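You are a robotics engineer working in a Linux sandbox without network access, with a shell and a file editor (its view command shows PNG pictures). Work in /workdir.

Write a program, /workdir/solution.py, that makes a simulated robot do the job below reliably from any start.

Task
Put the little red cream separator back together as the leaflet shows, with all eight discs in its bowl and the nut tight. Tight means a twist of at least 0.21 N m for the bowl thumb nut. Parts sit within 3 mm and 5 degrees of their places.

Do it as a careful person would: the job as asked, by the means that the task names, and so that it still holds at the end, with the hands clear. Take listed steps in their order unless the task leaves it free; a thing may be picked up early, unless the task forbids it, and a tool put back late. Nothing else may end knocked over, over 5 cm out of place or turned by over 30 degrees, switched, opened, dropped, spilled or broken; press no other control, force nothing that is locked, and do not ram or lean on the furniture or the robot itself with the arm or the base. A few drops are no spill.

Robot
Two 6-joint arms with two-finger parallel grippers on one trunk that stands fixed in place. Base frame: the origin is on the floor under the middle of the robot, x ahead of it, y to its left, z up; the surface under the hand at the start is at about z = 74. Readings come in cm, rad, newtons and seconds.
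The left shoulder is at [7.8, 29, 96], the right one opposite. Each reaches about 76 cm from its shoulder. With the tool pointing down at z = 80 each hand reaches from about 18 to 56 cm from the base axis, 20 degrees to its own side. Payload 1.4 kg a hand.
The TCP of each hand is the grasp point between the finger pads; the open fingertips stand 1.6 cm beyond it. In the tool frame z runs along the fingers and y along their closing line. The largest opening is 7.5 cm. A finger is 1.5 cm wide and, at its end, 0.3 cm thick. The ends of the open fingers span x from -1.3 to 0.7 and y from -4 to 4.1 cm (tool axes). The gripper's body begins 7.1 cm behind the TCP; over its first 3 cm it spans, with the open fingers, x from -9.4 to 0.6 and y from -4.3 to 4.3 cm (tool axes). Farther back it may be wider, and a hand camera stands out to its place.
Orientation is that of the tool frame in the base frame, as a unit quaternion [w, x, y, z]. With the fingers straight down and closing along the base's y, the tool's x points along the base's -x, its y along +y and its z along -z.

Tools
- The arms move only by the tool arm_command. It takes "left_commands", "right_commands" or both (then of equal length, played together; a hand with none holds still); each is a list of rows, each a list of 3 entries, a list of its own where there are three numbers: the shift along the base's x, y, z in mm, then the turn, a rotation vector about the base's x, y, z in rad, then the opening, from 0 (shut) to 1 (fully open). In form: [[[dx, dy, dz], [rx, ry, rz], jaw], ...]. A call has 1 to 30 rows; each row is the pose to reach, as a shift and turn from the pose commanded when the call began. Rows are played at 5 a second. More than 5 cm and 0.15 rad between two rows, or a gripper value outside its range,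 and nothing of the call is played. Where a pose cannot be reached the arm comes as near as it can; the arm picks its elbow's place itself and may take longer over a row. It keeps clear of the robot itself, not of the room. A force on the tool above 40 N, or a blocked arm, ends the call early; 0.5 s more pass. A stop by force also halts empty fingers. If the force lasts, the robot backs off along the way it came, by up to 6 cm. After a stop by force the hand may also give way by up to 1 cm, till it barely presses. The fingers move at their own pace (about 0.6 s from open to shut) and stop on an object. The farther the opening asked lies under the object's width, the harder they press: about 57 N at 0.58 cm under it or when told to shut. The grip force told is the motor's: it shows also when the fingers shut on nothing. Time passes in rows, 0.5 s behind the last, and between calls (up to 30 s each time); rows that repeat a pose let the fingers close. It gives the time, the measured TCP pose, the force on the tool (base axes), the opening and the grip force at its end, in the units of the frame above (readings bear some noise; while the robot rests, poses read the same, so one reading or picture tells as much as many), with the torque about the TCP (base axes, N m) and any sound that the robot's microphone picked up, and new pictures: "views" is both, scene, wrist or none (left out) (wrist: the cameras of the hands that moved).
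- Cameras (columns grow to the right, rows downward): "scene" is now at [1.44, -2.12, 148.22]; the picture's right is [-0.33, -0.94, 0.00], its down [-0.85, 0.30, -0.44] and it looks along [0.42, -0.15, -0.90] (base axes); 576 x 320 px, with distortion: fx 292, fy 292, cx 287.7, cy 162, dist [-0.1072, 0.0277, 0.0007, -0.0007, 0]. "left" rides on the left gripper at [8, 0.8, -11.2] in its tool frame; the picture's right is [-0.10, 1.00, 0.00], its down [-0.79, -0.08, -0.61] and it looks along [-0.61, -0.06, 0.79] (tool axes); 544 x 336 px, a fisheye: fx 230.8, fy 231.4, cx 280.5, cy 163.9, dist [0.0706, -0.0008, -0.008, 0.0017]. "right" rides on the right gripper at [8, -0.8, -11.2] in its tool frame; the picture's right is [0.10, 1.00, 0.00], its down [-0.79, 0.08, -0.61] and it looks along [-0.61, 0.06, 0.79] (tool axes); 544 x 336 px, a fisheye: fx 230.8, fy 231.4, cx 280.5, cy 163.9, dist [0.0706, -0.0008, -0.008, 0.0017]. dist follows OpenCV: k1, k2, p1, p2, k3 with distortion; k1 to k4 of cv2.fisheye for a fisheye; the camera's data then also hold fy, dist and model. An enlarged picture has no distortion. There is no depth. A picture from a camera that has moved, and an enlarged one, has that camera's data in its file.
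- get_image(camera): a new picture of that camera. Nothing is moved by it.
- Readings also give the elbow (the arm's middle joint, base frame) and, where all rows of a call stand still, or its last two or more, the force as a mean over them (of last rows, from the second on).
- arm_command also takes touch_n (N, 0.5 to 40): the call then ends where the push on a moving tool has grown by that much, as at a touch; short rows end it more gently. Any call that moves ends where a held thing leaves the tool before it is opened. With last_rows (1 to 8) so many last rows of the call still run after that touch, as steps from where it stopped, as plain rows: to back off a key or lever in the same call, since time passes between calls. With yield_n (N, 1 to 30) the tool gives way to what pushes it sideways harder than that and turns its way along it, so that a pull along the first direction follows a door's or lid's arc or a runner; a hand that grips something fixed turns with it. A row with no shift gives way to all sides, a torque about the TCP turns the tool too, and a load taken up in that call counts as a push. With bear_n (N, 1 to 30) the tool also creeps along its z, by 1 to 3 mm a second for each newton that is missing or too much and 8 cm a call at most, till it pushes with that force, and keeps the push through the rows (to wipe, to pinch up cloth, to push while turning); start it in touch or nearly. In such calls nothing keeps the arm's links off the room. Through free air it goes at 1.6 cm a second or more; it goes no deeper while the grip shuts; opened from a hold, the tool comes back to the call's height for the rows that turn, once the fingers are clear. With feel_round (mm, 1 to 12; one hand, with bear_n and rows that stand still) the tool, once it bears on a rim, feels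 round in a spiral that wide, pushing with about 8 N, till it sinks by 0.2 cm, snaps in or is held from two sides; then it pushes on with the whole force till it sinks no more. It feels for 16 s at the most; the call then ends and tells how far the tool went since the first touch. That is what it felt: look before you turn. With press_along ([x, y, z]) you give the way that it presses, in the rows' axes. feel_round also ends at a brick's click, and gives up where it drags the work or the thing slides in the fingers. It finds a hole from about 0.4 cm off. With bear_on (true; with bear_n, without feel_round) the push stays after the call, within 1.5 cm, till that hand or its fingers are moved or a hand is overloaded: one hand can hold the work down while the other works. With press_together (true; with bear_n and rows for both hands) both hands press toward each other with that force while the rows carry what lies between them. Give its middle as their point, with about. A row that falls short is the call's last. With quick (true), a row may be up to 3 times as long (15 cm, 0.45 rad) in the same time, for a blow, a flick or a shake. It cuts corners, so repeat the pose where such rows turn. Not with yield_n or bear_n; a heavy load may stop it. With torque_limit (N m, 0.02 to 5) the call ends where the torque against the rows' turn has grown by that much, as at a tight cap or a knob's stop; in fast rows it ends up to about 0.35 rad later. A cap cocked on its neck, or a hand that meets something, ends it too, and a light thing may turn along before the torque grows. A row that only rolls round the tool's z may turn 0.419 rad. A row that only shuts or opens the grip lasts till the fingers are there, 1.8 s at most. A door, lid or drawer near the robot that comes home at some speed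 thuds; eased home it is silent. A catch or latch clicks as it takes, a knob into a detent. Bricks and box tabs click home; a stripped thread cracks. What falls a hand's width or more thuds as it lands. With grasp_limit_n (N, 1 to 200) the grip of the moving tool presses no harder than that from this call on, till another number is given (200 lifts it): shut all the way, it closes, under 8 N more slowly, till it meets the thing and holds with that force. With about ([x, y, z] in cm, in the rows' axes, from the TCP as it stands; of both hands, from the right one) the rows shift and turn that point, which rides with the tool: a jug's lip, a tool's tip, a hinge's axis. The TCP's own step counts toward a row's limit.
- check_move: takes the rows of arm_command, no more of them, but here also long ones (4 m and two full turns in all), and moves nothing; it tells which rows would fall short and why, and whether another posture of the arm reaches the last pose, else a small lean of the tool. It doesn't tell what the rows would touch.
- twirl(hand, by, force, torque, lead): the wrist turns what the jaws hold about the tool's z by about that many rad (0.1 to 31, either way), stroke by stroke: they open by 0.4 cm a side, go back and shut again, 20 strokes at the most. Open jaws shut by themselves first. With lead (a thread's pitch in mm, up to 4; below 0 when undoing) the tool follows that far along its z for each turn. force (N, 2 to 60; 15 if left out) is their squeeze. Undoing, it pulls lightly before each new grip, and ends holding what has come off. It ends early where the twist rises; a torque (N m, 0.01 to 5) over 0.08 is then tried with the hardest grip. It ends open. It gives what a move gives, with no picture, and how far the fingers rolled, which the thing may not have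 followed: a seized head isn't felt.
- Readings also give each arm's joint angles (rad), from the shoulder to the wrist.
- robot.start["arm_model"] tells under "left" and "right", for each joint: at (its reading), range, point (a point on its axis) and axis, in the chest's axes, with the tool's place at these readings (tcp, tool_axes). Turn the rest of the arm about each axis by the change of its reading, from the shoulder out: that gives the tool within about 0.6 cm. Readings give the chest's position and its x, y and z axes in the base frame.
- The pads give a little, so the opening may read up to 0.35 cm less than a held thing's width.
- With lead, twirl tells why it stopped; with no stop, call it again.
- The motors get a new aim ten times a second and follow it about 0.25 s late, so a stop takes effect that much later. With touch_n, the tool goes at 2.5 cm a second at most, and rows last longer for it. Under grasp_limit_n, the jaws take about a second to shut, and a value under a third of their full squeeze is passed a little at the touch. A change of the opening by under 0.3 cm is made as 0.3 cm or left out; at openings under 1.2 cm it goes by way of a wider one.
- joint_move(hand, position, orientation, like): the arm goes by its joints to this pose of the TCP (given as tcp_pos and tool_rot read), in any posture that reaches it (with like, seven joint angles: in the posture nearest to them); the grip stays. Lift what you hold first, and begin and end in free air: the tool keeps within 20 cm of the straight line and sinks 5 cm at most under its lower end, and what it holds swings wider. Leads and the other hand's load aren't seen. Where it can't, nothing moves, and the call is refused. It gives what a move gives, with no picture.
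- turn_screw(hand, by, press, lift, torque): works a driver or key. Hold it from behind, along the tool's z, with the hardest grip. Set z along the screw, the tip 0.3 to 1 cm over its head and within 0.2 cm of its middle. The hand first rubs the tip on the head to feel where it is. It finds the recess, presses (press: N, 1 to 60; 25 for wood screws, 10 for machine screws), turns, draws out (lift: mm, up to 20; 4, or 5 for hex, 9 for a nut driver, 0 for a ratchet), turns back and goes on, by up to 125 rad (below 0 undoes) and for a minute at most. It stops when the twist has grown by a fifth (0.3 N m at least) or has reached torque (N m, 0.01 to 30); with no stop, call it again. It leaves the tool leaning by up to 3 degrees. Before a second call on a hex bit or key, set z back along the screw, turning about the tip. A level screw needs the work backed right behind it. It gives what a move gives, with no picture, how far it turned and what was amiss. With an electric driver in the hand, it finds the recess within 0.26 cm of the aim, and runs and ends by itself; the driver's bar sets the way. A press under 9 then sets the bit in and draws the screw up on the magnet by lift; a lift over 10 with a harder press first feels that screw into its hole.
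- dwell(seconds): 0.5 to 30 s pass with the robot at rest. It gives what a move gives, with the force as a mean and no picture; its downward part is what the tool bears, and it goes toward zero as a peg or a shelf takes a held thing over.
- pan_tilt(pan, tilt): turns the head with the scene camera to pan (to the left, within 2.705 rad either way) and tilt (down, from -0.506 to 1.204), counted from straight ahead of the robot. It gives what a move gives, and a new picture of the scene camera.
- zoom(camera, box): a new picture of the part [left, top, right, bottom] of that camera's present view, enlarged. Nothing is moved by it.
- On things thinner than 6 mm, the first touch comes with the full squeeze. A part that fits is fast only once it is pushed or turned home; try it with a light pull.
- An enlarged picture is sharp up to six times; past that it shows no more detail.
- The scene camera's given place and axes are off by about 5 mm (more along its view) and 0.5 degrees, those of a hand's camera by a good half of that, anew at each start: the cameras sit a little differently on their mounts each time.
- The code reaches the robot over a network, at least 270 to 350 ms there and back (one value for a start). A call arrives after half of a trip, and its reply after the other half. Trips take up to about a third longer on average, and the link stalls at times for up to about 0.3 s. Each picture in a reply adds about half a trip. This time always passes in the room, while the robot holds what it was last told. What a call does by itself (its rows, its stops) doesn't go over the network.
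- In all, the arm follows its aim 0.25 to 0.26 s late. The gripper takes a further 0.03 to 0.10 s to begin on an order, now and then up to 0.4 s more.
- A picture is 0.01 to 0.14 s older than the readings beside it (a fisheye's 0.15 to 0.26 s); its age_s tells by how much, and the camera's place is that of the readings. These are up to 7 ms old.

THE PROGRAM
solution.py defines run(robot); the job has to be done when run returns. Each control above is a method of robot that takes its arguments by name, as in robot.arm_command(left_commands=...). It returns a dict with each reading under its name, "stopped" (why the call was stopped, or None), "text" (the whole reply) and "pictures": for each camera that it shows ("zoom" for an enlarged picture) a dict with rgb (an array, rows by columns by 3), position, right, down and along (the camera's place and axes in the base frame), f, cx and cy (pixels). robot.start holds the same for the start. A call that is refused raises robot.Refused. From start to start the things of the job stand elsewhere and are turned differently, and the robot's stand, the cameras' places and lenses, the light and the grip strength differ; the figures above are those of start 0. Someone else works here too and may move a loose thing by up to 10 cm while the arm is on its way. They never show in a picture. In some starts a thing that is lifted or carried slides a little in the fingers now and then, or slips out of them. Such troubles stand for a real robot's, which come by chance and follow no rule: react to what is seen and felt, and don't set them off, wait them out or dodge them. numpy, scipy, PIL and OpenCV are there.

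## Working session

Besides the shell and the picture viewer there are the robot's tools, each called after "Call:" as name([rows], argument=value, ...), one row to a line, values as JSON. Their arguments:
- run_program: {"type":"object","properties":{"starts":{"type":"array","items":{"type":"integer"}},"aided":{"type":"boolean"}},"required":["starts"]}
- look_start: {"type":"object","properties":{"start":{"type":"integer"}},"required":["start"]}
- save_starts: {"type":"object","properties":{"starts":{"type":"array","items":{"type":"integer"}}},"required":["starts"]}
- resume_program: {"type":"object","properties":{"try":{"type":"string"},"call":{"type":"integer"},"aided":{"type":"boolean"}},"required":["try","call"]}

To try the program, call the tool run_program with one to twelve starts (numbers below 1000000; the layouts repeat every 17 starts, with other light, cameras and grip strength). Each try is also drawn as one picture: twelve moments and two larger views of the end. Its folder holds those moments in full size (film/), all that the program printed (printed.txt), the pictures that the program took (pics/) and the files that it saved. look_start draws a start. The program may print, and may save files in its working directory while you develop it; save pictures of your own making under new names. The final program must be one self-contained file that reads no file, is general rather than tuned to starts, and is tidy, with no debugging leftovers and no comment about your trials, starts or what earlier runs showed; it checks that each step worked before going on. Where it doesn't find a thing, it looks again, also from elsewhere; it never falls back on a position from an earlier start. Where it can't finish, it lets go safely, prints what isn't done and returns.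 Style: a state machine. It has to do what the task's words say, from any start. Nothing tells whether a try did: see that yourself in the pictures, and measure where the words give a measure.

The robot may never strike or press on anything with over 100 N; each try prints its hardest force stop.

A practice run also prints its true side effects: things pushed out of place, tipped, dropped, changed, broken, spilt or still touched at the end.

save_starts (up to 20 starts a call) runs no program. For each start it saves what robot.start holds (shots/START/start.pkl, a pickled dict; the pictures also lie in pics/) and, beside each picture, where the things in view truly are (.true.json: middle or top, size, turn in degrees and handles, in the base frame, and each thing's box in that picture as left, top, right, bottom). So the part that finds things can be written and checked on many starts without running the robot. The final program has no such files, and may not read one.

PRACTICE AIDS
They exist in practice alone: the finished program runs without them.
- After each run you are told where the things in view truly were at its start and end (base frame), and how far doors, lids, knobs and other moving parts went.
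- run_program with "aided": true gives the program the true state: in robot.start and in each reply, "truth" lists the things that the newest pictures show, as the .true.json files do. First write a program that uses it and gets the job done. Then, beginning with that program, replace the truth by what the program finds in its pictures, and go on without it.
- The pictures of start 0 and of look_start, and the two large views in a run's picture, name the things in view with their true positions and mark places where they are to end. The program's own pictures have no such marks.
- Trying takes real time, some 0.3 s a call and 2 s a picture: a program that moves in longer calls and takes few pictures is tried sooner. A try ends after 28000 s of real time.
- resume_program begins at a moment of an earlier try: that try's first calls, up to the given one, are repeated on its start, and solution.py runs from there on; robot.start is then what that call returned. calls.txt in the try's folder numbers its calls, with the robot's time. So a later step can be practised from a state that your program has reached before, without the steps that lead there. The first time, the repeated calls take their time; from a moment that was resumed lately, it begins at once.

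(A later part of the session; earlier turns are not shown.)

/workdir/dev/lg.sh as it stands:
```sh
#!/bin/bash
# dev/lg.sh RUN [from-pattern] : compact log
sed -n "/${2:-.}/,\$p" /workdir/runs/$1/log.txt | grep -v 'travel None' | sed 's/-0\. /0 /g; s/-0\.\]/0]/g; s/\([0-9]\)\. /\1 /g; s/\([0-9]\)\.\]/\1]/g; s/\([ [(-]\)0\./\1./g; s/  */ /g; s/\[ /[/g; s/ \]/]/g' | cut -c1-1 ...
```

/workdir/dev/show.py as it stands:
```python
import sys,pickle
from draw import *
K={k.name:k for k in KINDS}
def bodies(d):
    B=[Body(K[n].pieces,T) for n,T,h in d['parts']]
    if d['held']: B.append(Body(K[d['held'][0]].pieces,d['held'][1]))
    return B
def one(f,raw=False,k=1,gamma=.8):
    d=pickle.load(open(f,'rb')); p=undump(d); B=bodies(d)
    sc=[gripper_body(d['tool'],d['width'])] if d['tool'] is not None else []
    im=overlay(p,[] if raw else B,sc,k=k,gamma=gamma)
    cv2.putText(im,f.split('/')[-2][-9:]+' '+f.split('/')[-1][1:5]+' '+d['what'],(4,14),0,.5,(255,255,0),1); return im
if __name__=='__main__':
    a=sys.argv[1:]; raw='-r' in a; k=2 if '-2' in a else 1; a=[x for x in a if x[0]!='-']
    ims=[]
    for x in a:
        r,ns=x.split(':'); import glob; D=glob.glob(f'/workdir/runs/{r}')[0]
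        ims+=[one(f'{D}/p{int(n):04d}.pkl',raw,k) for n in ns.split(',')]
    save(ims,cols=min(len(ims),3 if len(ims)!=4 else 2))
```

```bash
cd /workdir; dev/lg.sh 029_start35 '== step 13 ' | grep -v -E " tower |elsewhere" | cut -c1-200 | head -120
```

```text
== step 13 skim milk spout right cost 8.3 tilt 30 at [37.57 -15.85 74.9]
 BLOCKED Blocked() travel lead [0 0 0] [0 0 0]right hand out of reach, approached as far as the arm can: row 24 (row 24: joint 4 at its end (1 is at the shoulder); short by .7 cm and .052 ra
-> back_off
 [455 1232s] setback can't be reached
== step 13 skim milk spout right cost 10.2 tilt 30 at [37.57 -15.85 74.9]
 [460 1241s] approach fit(.68/506 [0 -.4 .69] [-.7 1.1 -.9]) T[-.13 -3.21 0] t0 y-90.0
 [463 1248s] descend [.14 -.04 -.02] [-.1 -.4 .1] F[0 0 1] g0
 [464 1250s] at grip [.03 -.06 -.08] [-.2 -.2 0]
 [465 1253s] closed .55 F[-2 -1 1] g32
 [466 1255s] lifted .55 F[-1 1 -1] g32
 BLOCKED Blocked() travel lead [0 0 0] [0 0 0]right hand out of reach, approached as far as the arm can: row 21 (row 21: joint 4 at its end (1 is at the shoulder); short by .4 cm and .07 rad
-> back_off
 [467 1262s] setback can't be reached
 [470 1269s] measure fit(.60/379 [-.08 .01 .09] [0 -.8 .7]) T[-1.99 2.44 -.03] t0 y124.0
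 [470 1269s] room [1.22 1.63] [.55 .5]
 [472 1274s] measure fit(.62/316 [-.01 -.02 -.01] [.1 .2 .4]) T[-1.79 2.44 -.02] t1 y123.0
 [472 1274s] room [1.19 1.61] [.55 .5]
 [474 1280s] aim .16 .57 [.01 0 .07] [-.2 0 .1]
 [475 1282s] descend -.50 [-.02 -.01 .13] [0 -.1 0] F[2 2 4] g32
 [478 1288s] verify .74 .00 [-.01 -.01 0] [-.2 .5 .9] T[-1.84 2.41 -.01] t0 y123.0 z[83.2, 88.4]
== step 14 cream spout right cost 1.9 tilt 30 at [49.67 -15.64 74.9]
 [480 1295s] approach fit(.77/537 [.03 .13 .06] [0 .2 .4]) T[-.18 -3.17 0] t0 y-89.0
 [482 1299s] descend [.06 .05 .16] [-.1 0 .3] F[-4 -2 1] g0
 [482 1299s] at grip [.06 .05 .16] [-.1 0 .3]
 [483 1301s] closed .57 F[-3 0 0] g33
 [484 1303s] lifted .57 F[0 0 -4] g33
 [486 1308s] measure fit(.67/388 [.08 -.03 .07] [.1 .1 1.8]) T[-1.64 -2.79 -.05] t0 y-117.0
 [486 1308s] room [2.25 3.07] [.56 .5]
 [488 1312s] measure fit(.68/377 [.03 -.01 -.02] [.2 -.3 .5]) T[-1.67 -2.74 .01] t1 y-119.0
 [488 1312s] room [2.27 3.07] [.55 .49]
 [488 1312s] aim .05 .62 [.03 .04 .33] [.1 0 -.6]
 [489 1315s] descend -.50 [.06 .06 -.05] [.4 -.7 0] F[-4 -3 -2] g33
 [492 1320s] verify .75 .00 [.07 .05 .03] [-.1 -.2 -.3] T[-1.65 -2.73 -.05] t0 y-120.0 z[87.7, 91.9]
== step 15 float chamber right cost 1.6 tilt 30 at [34.05 -43.71 74.9]
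 [494 1328s] approach fit(.64/429 [.51 -.21 .31] [4.2 -4 .1]) T[-.46 .09 -.3] t6 y33.0
 [496 1334s] descend [0 0 .05] [0 -.1 -.2] F[-1 -2 4] g0
 [496 1334s] at grip [0 0 .05] [0 -.1 -.2]
 [497 1336s] closed .57 F[-1 2 2] g34
 [498 1339s] lifted .57 F[0 0 -2] g33
 [500 1345s] measure fit(.61/324 [-.11 -.08 -.18] [-1.1 -.9 -.3]) T[-.18 -.16 -.03] t2 y101.0
 [500 1345s] room [2.45 3.95] [.4 .28]
 [502 1348s] measure fit(.63/324 [-.01 0 0] [0 0 0]) T[-.21 -.15 -.1] t0 y101.0
 [502 1348s] room [2.45 3.95] [.4 .28]
 [505 1360s] aim .12 .36 [.11 -.07 .19] [0 0 0]
 [506 1362s] descend -.50 [-.02 -.03 -.04] [.2 -.4 0] F[-1 0 -1] g32
 [509 1367s] verify .64 .00 [.05 -.03 .02] [0 -.1 0] T[-.13 -.12 -.13] t0 y101.0 z[91.2, 95.5]
== step 16 float right cost 1.2 tilt 35 at [60.1 -13.46 74.9]
 [511 1377s] approach fit(.55/146 [.02 .11 -.1] [-.2 .4 0])
 [513 1381s] descend [-.01 -.04 0] [-.2 .1 .2] F[1 0 1] g0
 [513 1381s] at grip [-.01 -.04 0] [-.2 .1 .2]
 [514 1383s] closed 1.27 F[1 0 0] g9
 [515 1385s] lifted 1.27 F[-1 0 -1] g9
 [517 1391s] measure fit(.58/115 [.03 .01 -.13] [.7 -.6 0])
 [519 1394s] measure fit(.52/115 [.06 .04 -.02] [.5 -.5 0])
 [519 1394s] room [1.82 3.14] [.56 .39]
 [521 1399s] measure fit(.55/95 [-.05 -.03 .03] [-.2 .3 0])
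 [521 1399s] room [1.82 3.13] [.6 .43]
 [522 1403s] aim .18 1.31 [.01 -.04 .15] [.1 -.2 0]
 [523 1406s] descend .30 [.05 0 .41] [-.1 .1 0] F[0 0 -1] g9
 [524 1408s] descend -.50 [.21 .13 -.06] [.3 -.4 0] F[3 2 2] g9
 [527 1412s] verify .65 .00 [.04 .13 .06] [-.5 1 0]
== step 17 tank right cost .3 tilt 40 at [54.59 -44.87 76.13]
 [529 1420s] approach fit(.38/315 [.45 -.9 -.71] [.2 .5 0])
 [529 1420s] setback is not where it was
-> look_around
 [531 1426s] around True
== step 17 tank right cost .3 tilt 40 at [54.55 -44.98 76.21]
 [533 1436s] approach fit(.39/318 [.31 -.71 -.78] [1 .6 0])
 [533 1436s] setback is not where it was
-> look_around
 [535 1442s] around False
-> look_closely
 [545 1474s] closely tank
 [547 1482s] closely tank
 [550 1495s] closely tank
 [552 1503s] closely tank
== step 17 tank right cost .9 tilt 40 at [54.61 -45 76.16]
 [559 1532s] approach fit(.40/305 [.39 -.81 -.71] [.3 .7 -.1])
 [559 1532s] setback is not where it was
-> look_around
 [561 1539s] around True
== step 17 tank right cost 1.1 tilt 45 at [54.57 -44.97 76.2]
 [563 1551s] approach fit(.72/291 [.94 -1 -1.03] [.2 0 .1])
 [567 1560s] descend [-.06 -.3 .04] [-.1 .2 -.3] F[0 0 1] g0
 [568 1563s] at grip [-.02 .02 .02] [-.2 -.3 -.1]
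 [569 1564s] closed .20 F[-1 -2 4] g54
 [570 1566s] lifted .20 F[-1 1 -3] g55 L[.77 -.16 1.22] [-.7 -2.3 .3]
 [572 1573s] measure fit(.53/256 [-.03 .02 -.58] [-.6 -1.1 0])
 [572 1573s] room [6.39 7.72] [.7 .59]
 [574 1576s] measure fit(.71/255 [-.06 .03 .01] [0 0 -.1])
 [574 1576s] room [6.38 7.71] [.7 .59]
 [577 1587s] aim .14 .39 [.05 -.08 -.02] [-.1 -.1 0]
 [578 1590s] descend -.50 [.34 .16 .59] [1.2 -1.6 0] F[1 0 1] g55
 [578 1590s] setback does not go onto its seat
 [580 1592s] measure fit(.73/252 [-.04 .02 .03] [.1 -.3 -.1])
 [580 1592s] room [6.34 7.68] [.69 .56]
 [582 1600s] aim .04 .88 [-.01 .05 .09] [.2 0 0]
 [583 1603s] descend -.50 [-.09 -.05 0] [.1 -.3 0] F[-3 -3 -3] g55
 [586 1608s] verify .74 .00 [-.08 -.11 .05] [0 -.1 0]
== step 18 plug right cost 2.5 tilt 55 at [60.31 -22.98 74.9]
 [588 1618s] approach fit(.81/96 [.08 .11 .09] [.1 .1 0])
 [590 1622s] descend [.06 .04 .14] [.1 -.1 0] F[1 0 1] g0
 [590 1622s] at grip [.06 .04 .14] [.1 -.1 0]
 [591 1624s] closed 2.08 F[-1 0 0] g28
 [592 1626s] lifted 2.08 F[-2 0 -1] g28
 [594 1634s] measure fit(.86/125 [.06 .05 -.02] [.2 -1.4 0])
 [594 1634s] room [3.93 5.99] [.91 .77]
 [596 1640s] measure fit(.87/125 [.01 .01 0] [-.1 .1 0])
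 [596 1640s] room [3.92 6] [.92 .79]
 [598 1647s] aim .29 1.01 [.02 .01 .11] [.2 -.4 0]
 [599 1650s] descend 1.20 [.05 .06 1.48] [.3 -.4 0] F[7 4 3] g28
 [600 1652s] descend -.50 [.03 .13 -.08] [.5 -.8 0] F[7 5 4] g28
 [603 1658s] verify [.02 0 -.01] [0 0 0]
 [607 1664s] verify .42 .00 [.11 .11 .01] [-.1 1.1 0]
-> finish
END separator stand [49.7, -.7, 79.4] t0 y-89.0; skim milk spout [48.1, 1.8, 85.8] t0 y123.0; cream spout [48.3, -3.3, 89.8] t0 y-120.0; float chamber [49.9, -.6, 93.3] t0 y101.0; float [50.
END separator stand [49.7, -.7, 79.4] t0 y-89.0; skim milk spout [48.1, 1.8, 85.8] t0 y123.0; cream spout [48.3, -3.3, 89.8] t0 y-120.0; float chamber [49.9, -.6, 93.3] t0 y101.0; float [50.
END separator stand [49.7, -.7, 79.4] t0 y-89.0; skim milk spout [48.1, 1.8, 85.8] t0 y123.0; cream spout [48.3, -3.3, 89.8] t0 y-120.0; float chamber [49.9, -.6, 93.3] t0 y101.0; float [50.
done
```

```bash
cd /workdir
cat dev/src/b_vision.py; grep -h "^END" runs/029_start36/log.txt | head -3 | tr ';' '\n' | grep divid | head -1;  grep -h "^END" runs/029_start42/log.txt | head -3 | tr ';' '\n' | grep "cone disc" | head -1
```

```text
# ---------------------------------------------------------------- pictures

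def camera_pose(data):
    return pose(data["position"], orthonormal([data["right"], data["down"], data["along"]]))


class Picture:
    """An image with its camera; T holds the camera's right, down and viewing axes."""

    def __init__(self, data):
        self.T = camera_pose(data)
        self.focal = np.array([data["f"], data.get("fy", data["f"])])
        self.centre = np.array([data["cx"], data["cy"]])
        self.lens, self.k = data.get("model"), data.get("dist")
        self.rgb = np.asarray(data["rgb"])[..., :3]
        self.size = np.array(self.rgb.shape[1::-1])
        self.tone = cv2.GaussianBlur(16 * np.sqrt(self.rgb.astype(np.float32) + 8), (0, 0), 0.8)
        self.grain = 3 + 3 * float(np.median(np.linalg.norm(self.tone[::4, 1::4] - self.tone[::4, :-1:4], axis=-1)))
        self.maps = {}

    @property
    def eye(self):
        return self.T[:3, 3]

    def project(self, points):
        local = (np.asarray(points) - self.eye) @ self.T[:3, :3]
        k = self.k
        if self.lens == "fisheye":
            r = np.linalg.norm(local[..., :2], axis=-1, keepdims=True) + 1e-9
            t = np.arctan2(r, local[..., 2:])
            plane = local[..., :2] / r * t * (1 + k[0] * t ** 2 + k[1] * t ** 4 + k[2] * t ** 6 + k[3] * t ** 8)
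        else:
            plane = local[..., :2] / np.maximum(local[..., 2:], 1e-3)
            if self.lens is not None:
                r2 = np.minimum((plane ** 2).sum(-1, keepdims=True), 3)
                skew = np.array([k[3], k[2]])
                plane = plane * (1 + k[0] * r2 + k[1] * r2 ** 2 + 2 * (plane @ skew)[..., None]) + r2 * skew
        return plane * self.focal + self.centre

    def shows(self, pixels, margin=3):
        return ((pixels > margin) & (pixels < self.size - 1 - margin)).all(-1)

    def sample(self, pixels, image=None):
        flat = pixels.reshape(-1, 2).astype(np.float32)
        grid = np.resize(flat, (len(flat) // 1024 + 1, 1024, 2))
        values = cv2.remap(self.tone if image is None else image, grid, None, cv2.INTER_LINEAR,
                           borderMode=cv2.BORDER_REPLICATE)
        return values.reshape(-1, 3)[:len(flat)].reshape(*pixels.shape[:-1], 3)

    def coloured(self, pixels, colour):
        """Tells which pixels have the colour."""
        if colour not in self.maps:
            smooth = cv2.blur(self.rgb, (2, 2)).astype(np.float32)
            self.maps[colour] = np.pad(COLOURS[colour](*smooth.transpose(2, 0, 1)), 1)
        at = np.clip(pixels + 1.5, 0, self.size + 1).astype(int)
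        return self.maps[colour][at[..., 1], at[..., 0]]

    def trace(self, points, tangents):
        """Pixels of outline points and the outline's normals there."""
        pixels = self.project(points)
        return pixels, unit(self.project(points + 0.01 * tangents) - pixels)[:, ::-1] * [-1, 1]

    def edges(self, pixels, normals, reach):
        """Offset along each normal to the likeliest edge within reach, and its strength (0 to 1)."""
        offsets = np.arange(-reach - 1, reach + 1.01, 0.5)
        line = pixels[:, None] + offsets[:, None] * normals[:, None]
        aside = 1.5 * normals[:, None, ::-1] * [1, -1]
        left, middle, right = self.sample(np.stack([line - aside, line, line + aside]))
        mean = (left + middle + right) / 3
        across = np.linalg.norm(mean[:, 2:] - mean[:, :-2], axis=-1)
        along = np.linalg.norm(right - left, axis=-1)[:, 2:-2] / 3
        before, here, after = across[:, :-2], across[:, 1:-1], across[:, 2:]
        sharp = np.maximum(here - 1.5 * along, 0) * (here >= before) * (here > after)
        strength = sharp ** 2 / (sharp ** 2 + self.grain ** 2)
        best = np.arange(len(pixels)), (strength * np.exp(-(offsets[2:-2] / reach) ** 2)).argmax(1)
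        bend = np.minimum(before[best] - 2 * here[best] + after[best], -1e-6)
        fine = np.clip(0.25 * (before[best] - after[best]) / bend, -0.5, 0.5)
        return offsets[2:-2][best[1]] + fine, strength[best] * self.shows(pixels)

    def evidence(self, pixels, normals, blur):
        """How much more than its surroundings the picture has of edges with these normals."""
        if blur not in self.maps:
            gx, gy = [cv2.Sobel(self.tone, cv2.CV_32F, *order) / 8 for order in ((1, 0), (0, 1))]
            xx, yy, xy = [(a * b).sum(2) for a, b in ((gx, gx), (gy, gy), (gx, gy))]
            energy = xx + yy + 1e-6
            strength, cos2, sin2 = energy / (energy + self.grain ** 2), (xx - yy) / energy, 2 * xy / energy
            layers = []
            for angle in np.arange(8) * np.pi / 4:
                fit = np.square(np.square(0.5 + 0.5 * (cos2 * float(np.cos(angle)) + sin2 * float(np.sin(angle)))))
                layer = cv2.GaussianBlur(strength * fit, (0, 0), blur)
                layers.append(layer - cv2.blur(layer, (int(10 * blur) | 1,) * 2))
            self.maps[blur] = np.pad(np.stack(layers), ((0, 0), (1, 1), (1, 1)))
        direction = np.round(np.arctan2(normals[..., 1], normals[..., 0]) * 8 / np.pi).astype(int) % 8
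        at = np.clip(pixels + 1.5, 0, self.size + 1).astype(int)
        return self.maps[blur][direction, at[..., 1], at[..., 0]]


# ---------------------------------------------------------------- fitting outlines

@dataclass
class Fit:
    twist: np.ndarray     # lays the bodies on what the picture shows
    info: np.ndarray      # information that the picture gives about the twist
    support: float        # share of the visible outline that lies on edges
    count: int            # visible outline points


def visible_outline(picture, bodies, screens, margin=3):
    points, tangents = [np.zeros((0, 3))], [np.zeros((0, 3))]
    for body in bodies:
        p, t = body.outline(picture.eye)
        seen = picture.shows(picture.project(p), margin) & ((p - picture.eye) @ picture.T[:3, 2] > 1)
        p, t = p[seen], t[seen]
        for other in itertools.chain(bodies, screens):
            if other is not body and len(p):
                seen = ~other.hides(p + 0.03 * unit(picture.eye - p), picture.eye)
                p, t = p[seen], t[seen]
        points.append(p)
        tangents.append(t)
    return np.concatenate(points), np.concatenate(tangents)


def displaced(bodies, move):
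    return [Body(body.pieces, move @ body.T) for body in bodies]


def pixel_rates(picture, points, pivot):
    """Derivative of the pixels by a twist about the pivot: points by 2 by 6."""
    here = picture.project(points)
    shift = np.stack([picture.project(points + 1e-3 * axis) - here for axis in np.eye(3)], -1) * 1e3
    return np.concatenate([shift, np.cross((points - pivot)[:, None], shift)], -1)


def snap(picture, outline, pivot, prior, twist, reaches):
    """Draws an outline, given at twist zero, onto the edges.  prior: information about the twist."""
    points, tangents = outline
    noise = 1.0 + len(points) / 100
    info = np.zeros((6, 6))
    for reach in reaches:
        move = motion(twist, pivot)
        moved = apply(move, points)
        pixels, normals = picture.trace(moved, tangents @ move[:3, :3].T)
        offset, strength = picture.edges(pixels, normals, reach)
        rates = np.einsum("ni,nij->nj", normals, pixel_rates(picture, moved, pivot + twist[:3]))
        step, scale = np.zeros(6), max(0.8, reach / 2.5)
        for _ in range(4):
            weighted = rates.T * (strength / (1 + ((offset - rates @ step) / scale) ** 2) ** 2 / noise)
            info = weighted @ rates
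            step = np.linalg.solve(info + prior, weighted @ offset - prior @ twist)
        twist = twist + step
    agreement = strength * np.exp(-0.5 * ((offset - rates @ step) / 0.9) ** 2)
    return twist, info, float(agreement.mean())


def guesses(picture, outline, pivot, covariance, count):
    """Twists within the covariance at which the outline falls on many edges, best first."""
    thin = max(1, len(outline[0]) // 300)
    points, tangents = outline[0][::thin], outline[1][::thin]
    rates = pixel_rates(picture, points, pivot)
    root = np.linalg.cholesky(covariance)
    values, vectors = np.linalg.eigh(np.einsum("nia,nib->ab", rates @ root, rates @ root) / len(points))
    blur = 2.0 if values[-1] < 20 ** 2 else 3.0
    ranges = [np.arange(-n, n + 1) * 1.4 * blur / sigma for sigma in np.sqrt(values[-4:] + 1e-9)
              for n in [min(int(2.7 * sigma / (1.4 * blur)), 30)]]
    grid = np.stack(np.meshgrid(*ranges), -1).reshape(-1, 4)
    grid = grid[np.argsort((grid ** 2).sum(1))[:30000]]
    grid = grid[(grid ** 2).sum(1) < 3.2 ** 2]
    twists = grid @ (root @ vectors[:, -4:]).T
    pixels, normals = picture.trace(points, tangents)
    scores = np.concatenate([picture.evidence(pixels + np.einsum("nij,kj->kni", rates, chunk), normals, blur).mean(1)
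                             for chunk in np.array_split(twists, len(twists) // 2000 + 1)])
    scores = scores * (1 - 0.015 * (grid ** 2).sum(1))
    chosen = []
    while len(chosen) < count and scores.max() > -np.inf:
        best = scores.argmax()
        chosen.append(twists[best])
        scores[(grid - grid[best]) ** 2 @ values[-4:] < (2.5 * blur) ** 2] = -np.inf
    return chosen


def match(picture, bodies, screens, pivot, covariance, tries=3):
    """Fits the bodies as one rigid group to the picture.  The screens hide them and stay put."""
    prior = np.linalg.inv(covariance)
    outline = visible_outline(picture, bodies, screens)
    if len(outline[0]) < 20:
        return Fit(np.zeros(6), np.zeros((6, 6)), 0.0, 0)
    coarse = [part[::max(1, len(part) // 400)] for part in outline]
    starts = guesses(picture, outline, pivot, covariance, tries) if tries else [np.zeros(6)]
    results = [snap(picture, coarse, pivot, prior, start, (7, 5, 4, 3, 2)) for start in starts]
    twist = max(results, key=lambda r: r[2] - 0.002 * r[0] @ prior @ r[0])[0]
    move = motion(twist, pivot)
    points, tangents = visible_outline(picture, displaced(bodies, move), screens)
    if len(points) < 20:
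        return Fit(np.zeros(6), np.zeros((6, 6)), 0.0, 0)
    outline = apply(inverse(move), points), tangents @ move[:3, :3]
    twist, info, support = snap(picture, outline, pivot, prior, twist, (3, 2, 2))
    return Fit(twist, info, support, len(points))


def search(picture, kind, guess, reach, count):
    """Likely poses of a part, best first: the guess, shifted level by up to reach (x, y)."""
    centre = guess[:3, 3]
    distance = np.linalg.norm(centre - picture.eye)
    tile = distance / 7
    cells = int(np.ceil(picture.focal[0] / 7 / 3.5))
    steps = (np.arange(cells) + 0.5) * tile / cells - tile / 2
    offsets = np.stack(np.meshgrid(steps, steps, 0), -1).reshape(-1, 3)
    places, scores = [np.zeros((0, 3))], [np.zeros(0)]
    for x, y in itertools.product(*[np.arange(-r + tile / 2, r + tile / 2, tile) for r in reach]):
        body = Body(solid(kind.shape), pose((x, y, 0)) @ guess)
        if not picture.shows(picture.project(body.middle), -picture.focal[0] / 14):
            continue
        surface = body.surface(picture.eye)
        surface = surface[::max(1, len(surface) // 24)]
        share = picture.coloured(picture.project(surface + offsets[:, None]), kind.colour).mean(1)
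        likely = share > 0.4
        if likely.any():
            points, tangents = body.outline(picture.eye)
            thin = max(1, len(points) // 100)
            pixels, normals = picture.trace(points[::thin], tangents[::thin])
            shifts = picture.project(body.middle + offsets[likely]) - picture.project(body.middle)
            places.append(body.position + offsets[likely])
            scores.append(picture.evidence(pixels + shifts[:, None], normals, 2.0).mean(1) * share[likely])
    places, scores = np.concatenate(places), np.concatenate(scores)
    best = []
    while len(best) < count and len(scores) and scores.max() > 0.02:
        place = places[scores.argmax()]
        best.append(pose(place, guess[:3, :3]))
        scores[np.linalg.norm(places - place, axis=1) < 0.7 * kind.shape.radius] = 0
    return best


# ---------------------------------------------------------------- what is known, and how well

class Belief:
    """One Kalman filter over the errors of all its members: arms, scene camera and parts.

    A measured quantity is given as rates: for each member, its derivative by that member's error.
    """

    def __init__(self):
        self.slots, self.covariance = {}, np.zeros((0, 0))

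    def matrix(self, rates):
        matrix = np.zeros((len(next(iter(rates.values()))), len(self.covariance)))
        for member, block in rates.items():
            matrix[:, self.slots[member]] = block
        return matrix

    def uncertainty(self, rates):
        matrix = self.matrix(rates)
        return matrix @ self.covariance @ matrix.T

    def renew(self, member, noise, rates=None):
        """From now on the member's error is this quantity plus noise."""
        if member not in self.slots:
            self.slots[member] = slice(len(self.covariance), len(self.covariance) + len(noise))
            self.covariance = np.pad(self.covariance, (0, len(noise)))
        slot = self.slots[member]
        change = np.eye(len(self.covariance))
        change[slot] = self.matrix(rates) if rates else 0
        self.covariance = change @ self.covariance @ change.T
        self.covariance[slot, slot] += noise

    def loosen(self, member, noise):
        self.covariance[self.slots[member], self.slots[member]] += noise

    def update(self, rates, prior, fit):
        """Takes in a fit that was made with this prior: the quantity's uncertainty plus the fit's own noise."""
        gain = self.covariance @ self.matrix(rates).T @ np.linalg.inv(prior)
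        self.covariance -= gain @ (prior - np.linalg.inv(np.linalg.inv(prior) + fit.info)) @ gain.T
        self.covariance = (self.covariance + self.covariance.T) / 2
        step = gain @ fit.twist
        for member, slot in self.slots.items():
            member.correct(step[slot])
 dividing disc [50.4, 4.9, 76.4] t122 y107.0
 cone disc [40.2, -14.6, 85.2] t0 y-124.0
```

```bash
cd /workdir; sed -n 1,330p dev/src/a_geometry.py
```

```text
"""Puts the little cream separator together as its leaflet shows.

All parts are solids of revolution.  Their outlines are fitted to the edges in the pictures: the
scene camera maps the table, and the hand cameras calibrate the arms, measure each part before it
is gripped, while it is held and after it is seated.  Lengths are in cm, poses are 4 x 4 matrices
in the base frame.
"""
import contextlib
import itertools
from dataclasses import dataclass, replace

import cv2
import numpy as np
from scipy.spatial import ConvexHull
from scipy.spatial.transform import Rotation

DEG = np.pi / 180
UP = np.array([0.0, 0.0, 1.0])


# ---------------------------------------------------------------- rigid motions

def pose(position=(0, 0, 0), rotation=np.eye(3)):
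    T = np.zeros(np.broadcast_shapes(np.shape(position)[:-1], np.shape(rotation)[:-2]) + (4, 4))
    T[..., :3, :3], T[..., :3, 3], T[..., 3, 3] = rotation, position, 1
    return T


def turn(vector):
    return Rotation.from_rotvec(vector).as_matrix()


def rotation_vector(R):
    return Rotation.from_matrix(R).as_rotvec()


def orthonormal(axes):
    """The rotation whose columns come nearest to the three axes."""
    u, _, v = np.linalg.svd(np.array(axes, float).T)
    return u @ v


def inverse(T):
    return np.linalg.inv(T)


def apply(T, points):
    return np.asarray(points) @ T[:3, :3].T + T[:3, 3]


def apply_all(poses, points):
    """Each of an array of poses applied to all the points."""
    return points @ poses[:, :3, :3].transpose(0, 2, 1) + poses[:, None, :3, 3]


def raised(T, height):
    """The pose moved straight up."""
    return pose(UP * height) @ T


def spin(angle):
    return pose(rotation=turn(np.multiply.outer(angle, UP)))


def motion(twist, pivot):
    """The rigid motion that turns about the pivot by twist[3:] and then shifts by twist[:3]."""
    R = turn(twist[3:])
    return pose(pivot + twist[:3] - pivot @ R.T, R)


def twist_of(D, pivot):
    return np.r_[apply(D, pivot) - pivot, rotation_vector(D[:3, :3])]


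def twist_to(T, goal):
    """Shift and turn that lead from one pose to another."""
    return twist_of(goal @ inverse(T), T[:3, 3])


def sizes(twist):
    """The level shift, the upright shift and the turn of a twist."""
    return np.array([np.linalg.norm(twist[:2]), abs(twist[2]), np.linalg.norm(twist[3:])])


def level_distance(a, b):
    return np.linalg.norm((a - b)[..., :2], axis=-1)


def unit(v):
    return v / (np.linalg.norm(v, axis=-1, keepdims=True) + 1e-12)


def wrap(angle):
    return (angle + np.pi) % (2 * np.pi) - np.pi


def swing(a, b):
    """The smallest rotation that takes direction a to direction b."""
    axis = np.cross(a, b)
    return turn(unit(axis) * np.arctan2(np.linalg.norm(axis), a @ b))


def angle_between(a, b):
    return np.arctan2(np.linalg.norm(np.cross(a, b)), a @ b)


def yaw_of(T):
    return np.arctan2(T[1, 0] - T[0, 1], T[0, 0] + T[1, 1])


def carried(offset):
    """Turns a twist about one point into the same twist about the point at this offset from it."""
    matrix = np.eye(6)
    matrix[:3, 3:] = np.cross(np.eye(3), offset).T
    return matrix


def spread(shift, angle, axes=None):
    """Covariance of a twist from its standard deviations, given along the axes."""
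    sigma = np.r_[np.broadcast_to(shift, 3), np.broadcast_to(angle, 3)]
    frame = np.kron(np.eye(2), np.eye(3) if axes is None else axes)
    return frame @ np.diag(sigma ** 2) @ frame.T


# ---------------------------------------------------------------- shapes

class Lathe:
    """A solid of revolution about z.  Its profile runs counter-clockwise in the (r, z) plane."""

    def __init__(self, profile, smooth=()):
        self.start = np.array(profile, float)
        self.end = np.roll(self.start, -1, 0)
        self.length = np.linalg.norm(self.end - self.start, axis=1)
        self.along = unit(self.end - self.start)
        self.normal = self.along[:, ::-1] * [1, -1]
        self.radius, self.height = self.start.max(0)
        self.middle = UP * self.height / 2
        corners = unit(self.normal + np.roll(self.normal, 1, 0))
        circles = []
        for i, (corner, outward) in enumerate(zip(self.start, corners)):
            if corner[0] > 0 and i not in smooth:
                count = int(np.clip(corner[0] * 24, 24, 96))
                angles = (np.arange(count) + 0.5) * 2 * np.pi / count
                circles.append((self.revolve(corner, angles), self.revolve((1, 0), angles + np.pi / 2),
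                                self.revolve(outward, angles)))
        self.circles = [np.concatenate(column) for column in zip(*circles)]

    @staticmethod
    def revolve(rz, angle):
        r, z = np.asarray(rz, float).T
        return np.stack(np.broadcast_arrays(r * np.cos(angle), r * np.sin(angle), z), -1)

    def outline(self, eye):
        """Points and tangents of the creases and silhouettes that are seen from the eye."""
        pieces = [self.circles]
        distance, azimuth = np.hypot(eye[0], eye[1]) + 1e-9, np.arctan2(eye[1], eye[0])
        for start, along, normal, length in zip(self.start, self.along, self.normal, self.length):
            if normal[0] < 0.05 or length < 0.25:
                continue
            cosine = (normal[0] * start[0] + normal[1] * (start[1] - eye[2])) / (normal[0] * distance)
            if abs(cosine) < 0.98:
                count = int(length / 0.2)
                rz = start + np.outer((np.arange(count) + 0.5) * length / count, along)
                for side in (-1, 1):
                    angles = np.full(count, azimuth + side * np.arccos(cosine))
                    pieces.append([self.revolve(v, angles) for v in (rz, along, normal)])
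        points, tangents, outward = [np.concatenate(column) for column in zip(*pieces)]
        seen = ~self.hides(points + 0.012 * outward, eye)
        return points[seen], tangents[seen]

    def surface(self, eye):
        """Points spread evenly over the faces that are seen from the eye."""
        area = np.cumsum(self.length * (self.start[:, 0] + self.end[:, 0]))
        k = np.arange(240)
        face = np.searchsorted(area, (k + 0.5) / len(k) * area[-1])
        rz = self.start[face] + (self.end - self.start)[face] * (0.25 + 0.5 * (k * 0.7549 % 1))[:, None]
        points = self.revolve(rz + 0.012 * self.normal[face], k * 2.39996)
        return points[~self.hides(points, eye)]

    def hides(self, points, eye):
        """Tells for each point whether the solid lies between it and the eye."""
        ray = eye - points
        z, dz = points[:, 2:], ray[:, 2:] + 1e-9
        pp, pd, dd = [(a[:, :2] * b[:, :2]).sum(1, keepdims=True)
                      for a, b in ((points, points), (points, ray), (ray, ray))]
        low, high = np.minimum(self.start, self.end), np.maximum(self.start, self.end)
        flat = low[:, 1] == high[:, 1]
        t = (low[flat, 1] - z) / dz
        r2 = pp + 2 * t * pd + t * t * dd
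        hit = ((t > 0) & (t < 1) & (r2 >= low[flat, 0] ** 2) & (r2 <= high[flat, 0] ** 2)).any(1)
        cone = ~flat & (high[:, 0] > 0)
        slope = self.along[cone, 0] / self.along[cone, 1]
        r, dr = self.start[cone, 0] + slope * (z - self.start[cone, 1]), slope * dz
        a, b = dd - dr * dr + 1e-12, pd - r * dr
        square = b * b - a * (pp - r * r)
        root = np.sqrt(np.maximum(square, 0))
        for t in ((root - b) / a, (-root - b) / a):
            level = z + t * dz
            hit |= ((square > 0) & (t > 0) & (t < 1) & (level >= low[cone, 1]) & (level <= high[cone, 1])).any(1)
        return hit

    def distance(self, points):
        """Distance of the points from the solid, negative inside; only a lower bound where it is large."""
        rz = np.stack([np.hypot(points[..., 0], points[..., 1]), points[..., 2]], -1)
        distance = np.maximum(rz[..., 0] - self.radius, np.abs(rz[..., 1] - self.height / 2) - self.height / 2)
        near = distance < 6
        faces = self.start[:, 0] + self.end[:, 0] > 0
        way, along, length = rz[near][:, None] - self.start[faces], self.along[faces], self.length[faces]
        gaps = np.linalg.norm(way - np.clip((way * along).sum(2), 0, length)[..., None] * along, axis=2)
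        level = (way[..., 1] > 0) != (way[..., 1] > length * along[:, 1])
        crossings = level & ((way * self.normal[faces]).sum(2) * along[:, 1] < 0)
        distance[near] = gaps.min(1) * (1 - 2 * (crossings.sum(1) % 2))
        return distance


class Wire:
    """Straight edges that hide nothing."""

    def __init__(self, corners, step=0.6):
        points, tangents = [], []
        for a, b in zip(np.array(corners[:-1], float), np.array(corners[1:], float)):
            count = max(1, int(np.linalg.norm(b - a) / step))
            points.append(a + np.outer((np.arange(count) + 0.5) / count, b - a))
            tangents.append(np.tile(unit(b - a), (count, 1)))
        self.points, self.tangents = np.concatenate(points), np.concatenate(tangents)

    def outline(self, eye):
        return self.points, self.tangents

    def hides(self, points, eye):
        return np.zeros(len(points), bool)

    def distance(self, points):
        return np.full(points.shape[:-1], np.inf)


class Block:
    """A convex solid without an outline."""

    def __init__(self, corners, margin=0.0):
        self.planes = ConvexHull(corners).equations - [0, 0, 0, margin]

    def hides(self, points, eye):
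        height = points @ self.planes[:, :3].T + self.planes[:, 3]
        rate = (eye - points) @ self.planes[:, :3].T + 1e-12
        t = -height / rate
        return np.where(rate < 0, t, 0).max(1).clip(0) < np.where(rate > 0, t, 1).min(1).clip(None, 1)

    def distance(self, points):
        return (points @ self.planes[:, :3].T + self.planes[:, 3]).max(-1)


class Body:
    """Shapes that are fixed to each other, at a pose."""

    def __init__(self, pieces, T):
        self.pieces, self.T = pieces, T

    @property
    def position(self):
        return self.T[:3, 3]

    @property
    def axis(self):
        return self.T[:3, 2]

    @property
    def top(self):
        return self.points()[:, 2].max()

    def points(self):
        """Points round the body's creases."""
        return np.concatenate([apply(frame, shape.circles[0][::5]) for shape, frame, _ in self.placed()
                               if isinstance(shape, Lathe)])

    @property
    def middle(self):
        shape, offset = self.pieces[0]
        return apply(self.T @ offset, shape.middle)

    def placed(self):
        for shape, offset in self.pieces:
            frame = self.T @ offset
            yield shape, frame, inverse(frame)

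    def outline(self, eye):
        points, tangents = [], []
        for k, (shape, frame, back) in enumerate(self.placed()):
            p, t = shape.outline(apply(back, eye))
            p, t = apply(frame, p), t @ frame[:3, :3].T
            seen = ~Body(self.pieces[:k] + self.pieces[k + 1:], self.T).hides(p, eye)
            points.append(p[seen])
            tangents.append(t[seen])
        return np.concatenate(points), np.concatenate(tangents)

    def surface(self, eye):
        shape, frame, back = next(self.placed())
        return apply(frame, shape.surface(apply(back, eye)))

    def hides(self, points, eye):
        hit = np.zeros(len(points), bool)
        for shape, _, back in self.placed():
            local, origin = apply(back, points), apply(back, eye)
            near = np.ones(len(points), bool)
            if isinstance(shape, Lathe):
                miss = np.linalg.norm(np.cross(shape.middle - origin, unit(local - origin)), axis=1)
                near = miss < np.hypot(shape.radius, shape.height / 2)
            if near.any():
                hit[near] |= shape.hides(local[near], origin)
        return hit

    def distance(self, points):
        return np.min([shape.distance(apply(back, points)) for shape, _, back in self.placed()], 0)

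    def distance_from_above(self, points):
        """Like distance, but the space under the body's widest level counts as taken."""
        rim = self.points()
        reach = level_distance(rim, self.position)
        return self.distance(np.maximum(points, [-np.inf, -np.inf, rim[reach > reach.max() - 0.3, 2].mean()]))


def solid(shape):
    return [(shape, np.eye(4))]
```

```bash
cd /workdir; cp -r dev/src dev/src_v8; cat dev/draw.py dev/ed.py dev/resume.sh; ls runs/029_start37 | grep -E "^s0(12|14|15|21|22)|^p0(12|14|15|21|22)" | tr '\n' ' '; cd dev; python3 show.py -r 029_start37:128,147,221 029_start48:275,286,289
```

```text
from core import *
def overlay(pic,bodies,screens=(),k=2,crop=None,gamma=.8):
    im=cv2.resize((255*(pic.rgb/255.)**gamma).astype(np.uint8),None,fx=k,fy=k,interpolation=cv2.INTER_CUBIC)
    P,T=visible_outline(pic,list(bodies),list(screens))
    if len(P):
        u,n=pic.trace(P,T); off,s=pic.edges(u,n,2)
        for (x,y),o,w in zip((u+.5)*k-.5,off,s):
            im[int(round(y)):int(round(y))+1+(k>2),int(round(x)):int(round(x))+1+(k>2)]=(0,255,0) if w*np.exp(-.5*(o/.9)**2)>.4 else (255,0,255)
    if crop is not None:
        c=(pic.project(crop[0])*k).astype(int); h=crop[1]//2; im=np.pad(im,((h,h),(h,h),(0,0)))[c[1]:c[1]+2*h,c[0]:c[0]+2*h]
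    return im
def save(ims,cols=3,name='/workdir/dev/out/a.png'):
    h=max(i.shape[0] for i in ims); w=max(i.shape[1] for i in ims)
    ims=[np.pad(i,((0,h-i.shape[0]),(0,w-i.shape[1]),(0,0))) for i in ims]; ims+=[ims[0]*0]*(-len(ims)%cols)
    cv2.imwrite(name,np.vstack([np.hstack(ims[i:i+cols]) for i in range(0,len(ims),cols)])[:,:,::-1])
def undump(d):
    if isinstance(d['rgb'],bytes): d['rgb']=cv2.imdecode(np.frombuffer(d['rgb'],np.uint8),1)
    p=Picture(dict(rgb=d['rgb'],position=d['T'][:3,3],right=d['T'][:3,0],down=d['T'][:3,1],along=d['T'][:3,2],f=d['f'][0],fy=d['f'][1],cx=d['c'][0],cy=d['c'][1],model=d['lens'],dist=d['k'])); p.source=None; return p
def sub(f,a,b,n=1):
    import glob
    p=glob.glob('/workdir/dev/src/'+f+'*')[0]; s=open(p).read(); assert s.count(a)==n,(f,a,s.count(a)); open(p,'w').write(s.replace(a,b))
#!/bin/bash
# usage: dev/resume.sh RUN CALL [extra files]
cd /workdir; f=$(ls runs/$1/s$(printf %04d $2)_*.bin | head -1); name=${f##*-}; name=${name%.bin}; shift 2
n=$(basename $f | cut -c2-5 | sed 's/^0*//')
echo "RESUME=($n,'$name','$(base64 -w0 $f)')" > /tmp/resume.py; dev/build.sh dev/dbg.py /tmp/resume.py "$@"; echo $f $(wc -c < solution.py)
p0128.pkl p0144.pkl p0147.pkl p0150.pkl p0153.pkl p0156.pkl p0157.pkl p0158.pkl p0159.pkl p0216.pkl p0218.pkl p0221.pkl s0124_6-recover.bin s0126_6-look_around.bin s0128_6-choose.bin s0140_6-insert.bin s0141_6-release.bin s0143_6-verify.bin s0144_7-choose.bin s0147_7-look_around.bin s0150_7-choose.bin s0153_7-look_around.bin s0212_8-insert.bin s0213_8-release.bin s0215_8-verify.bin s0216_9-choose.bin s0218_9-choose.bin s0221_9-grasp.bin 
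```

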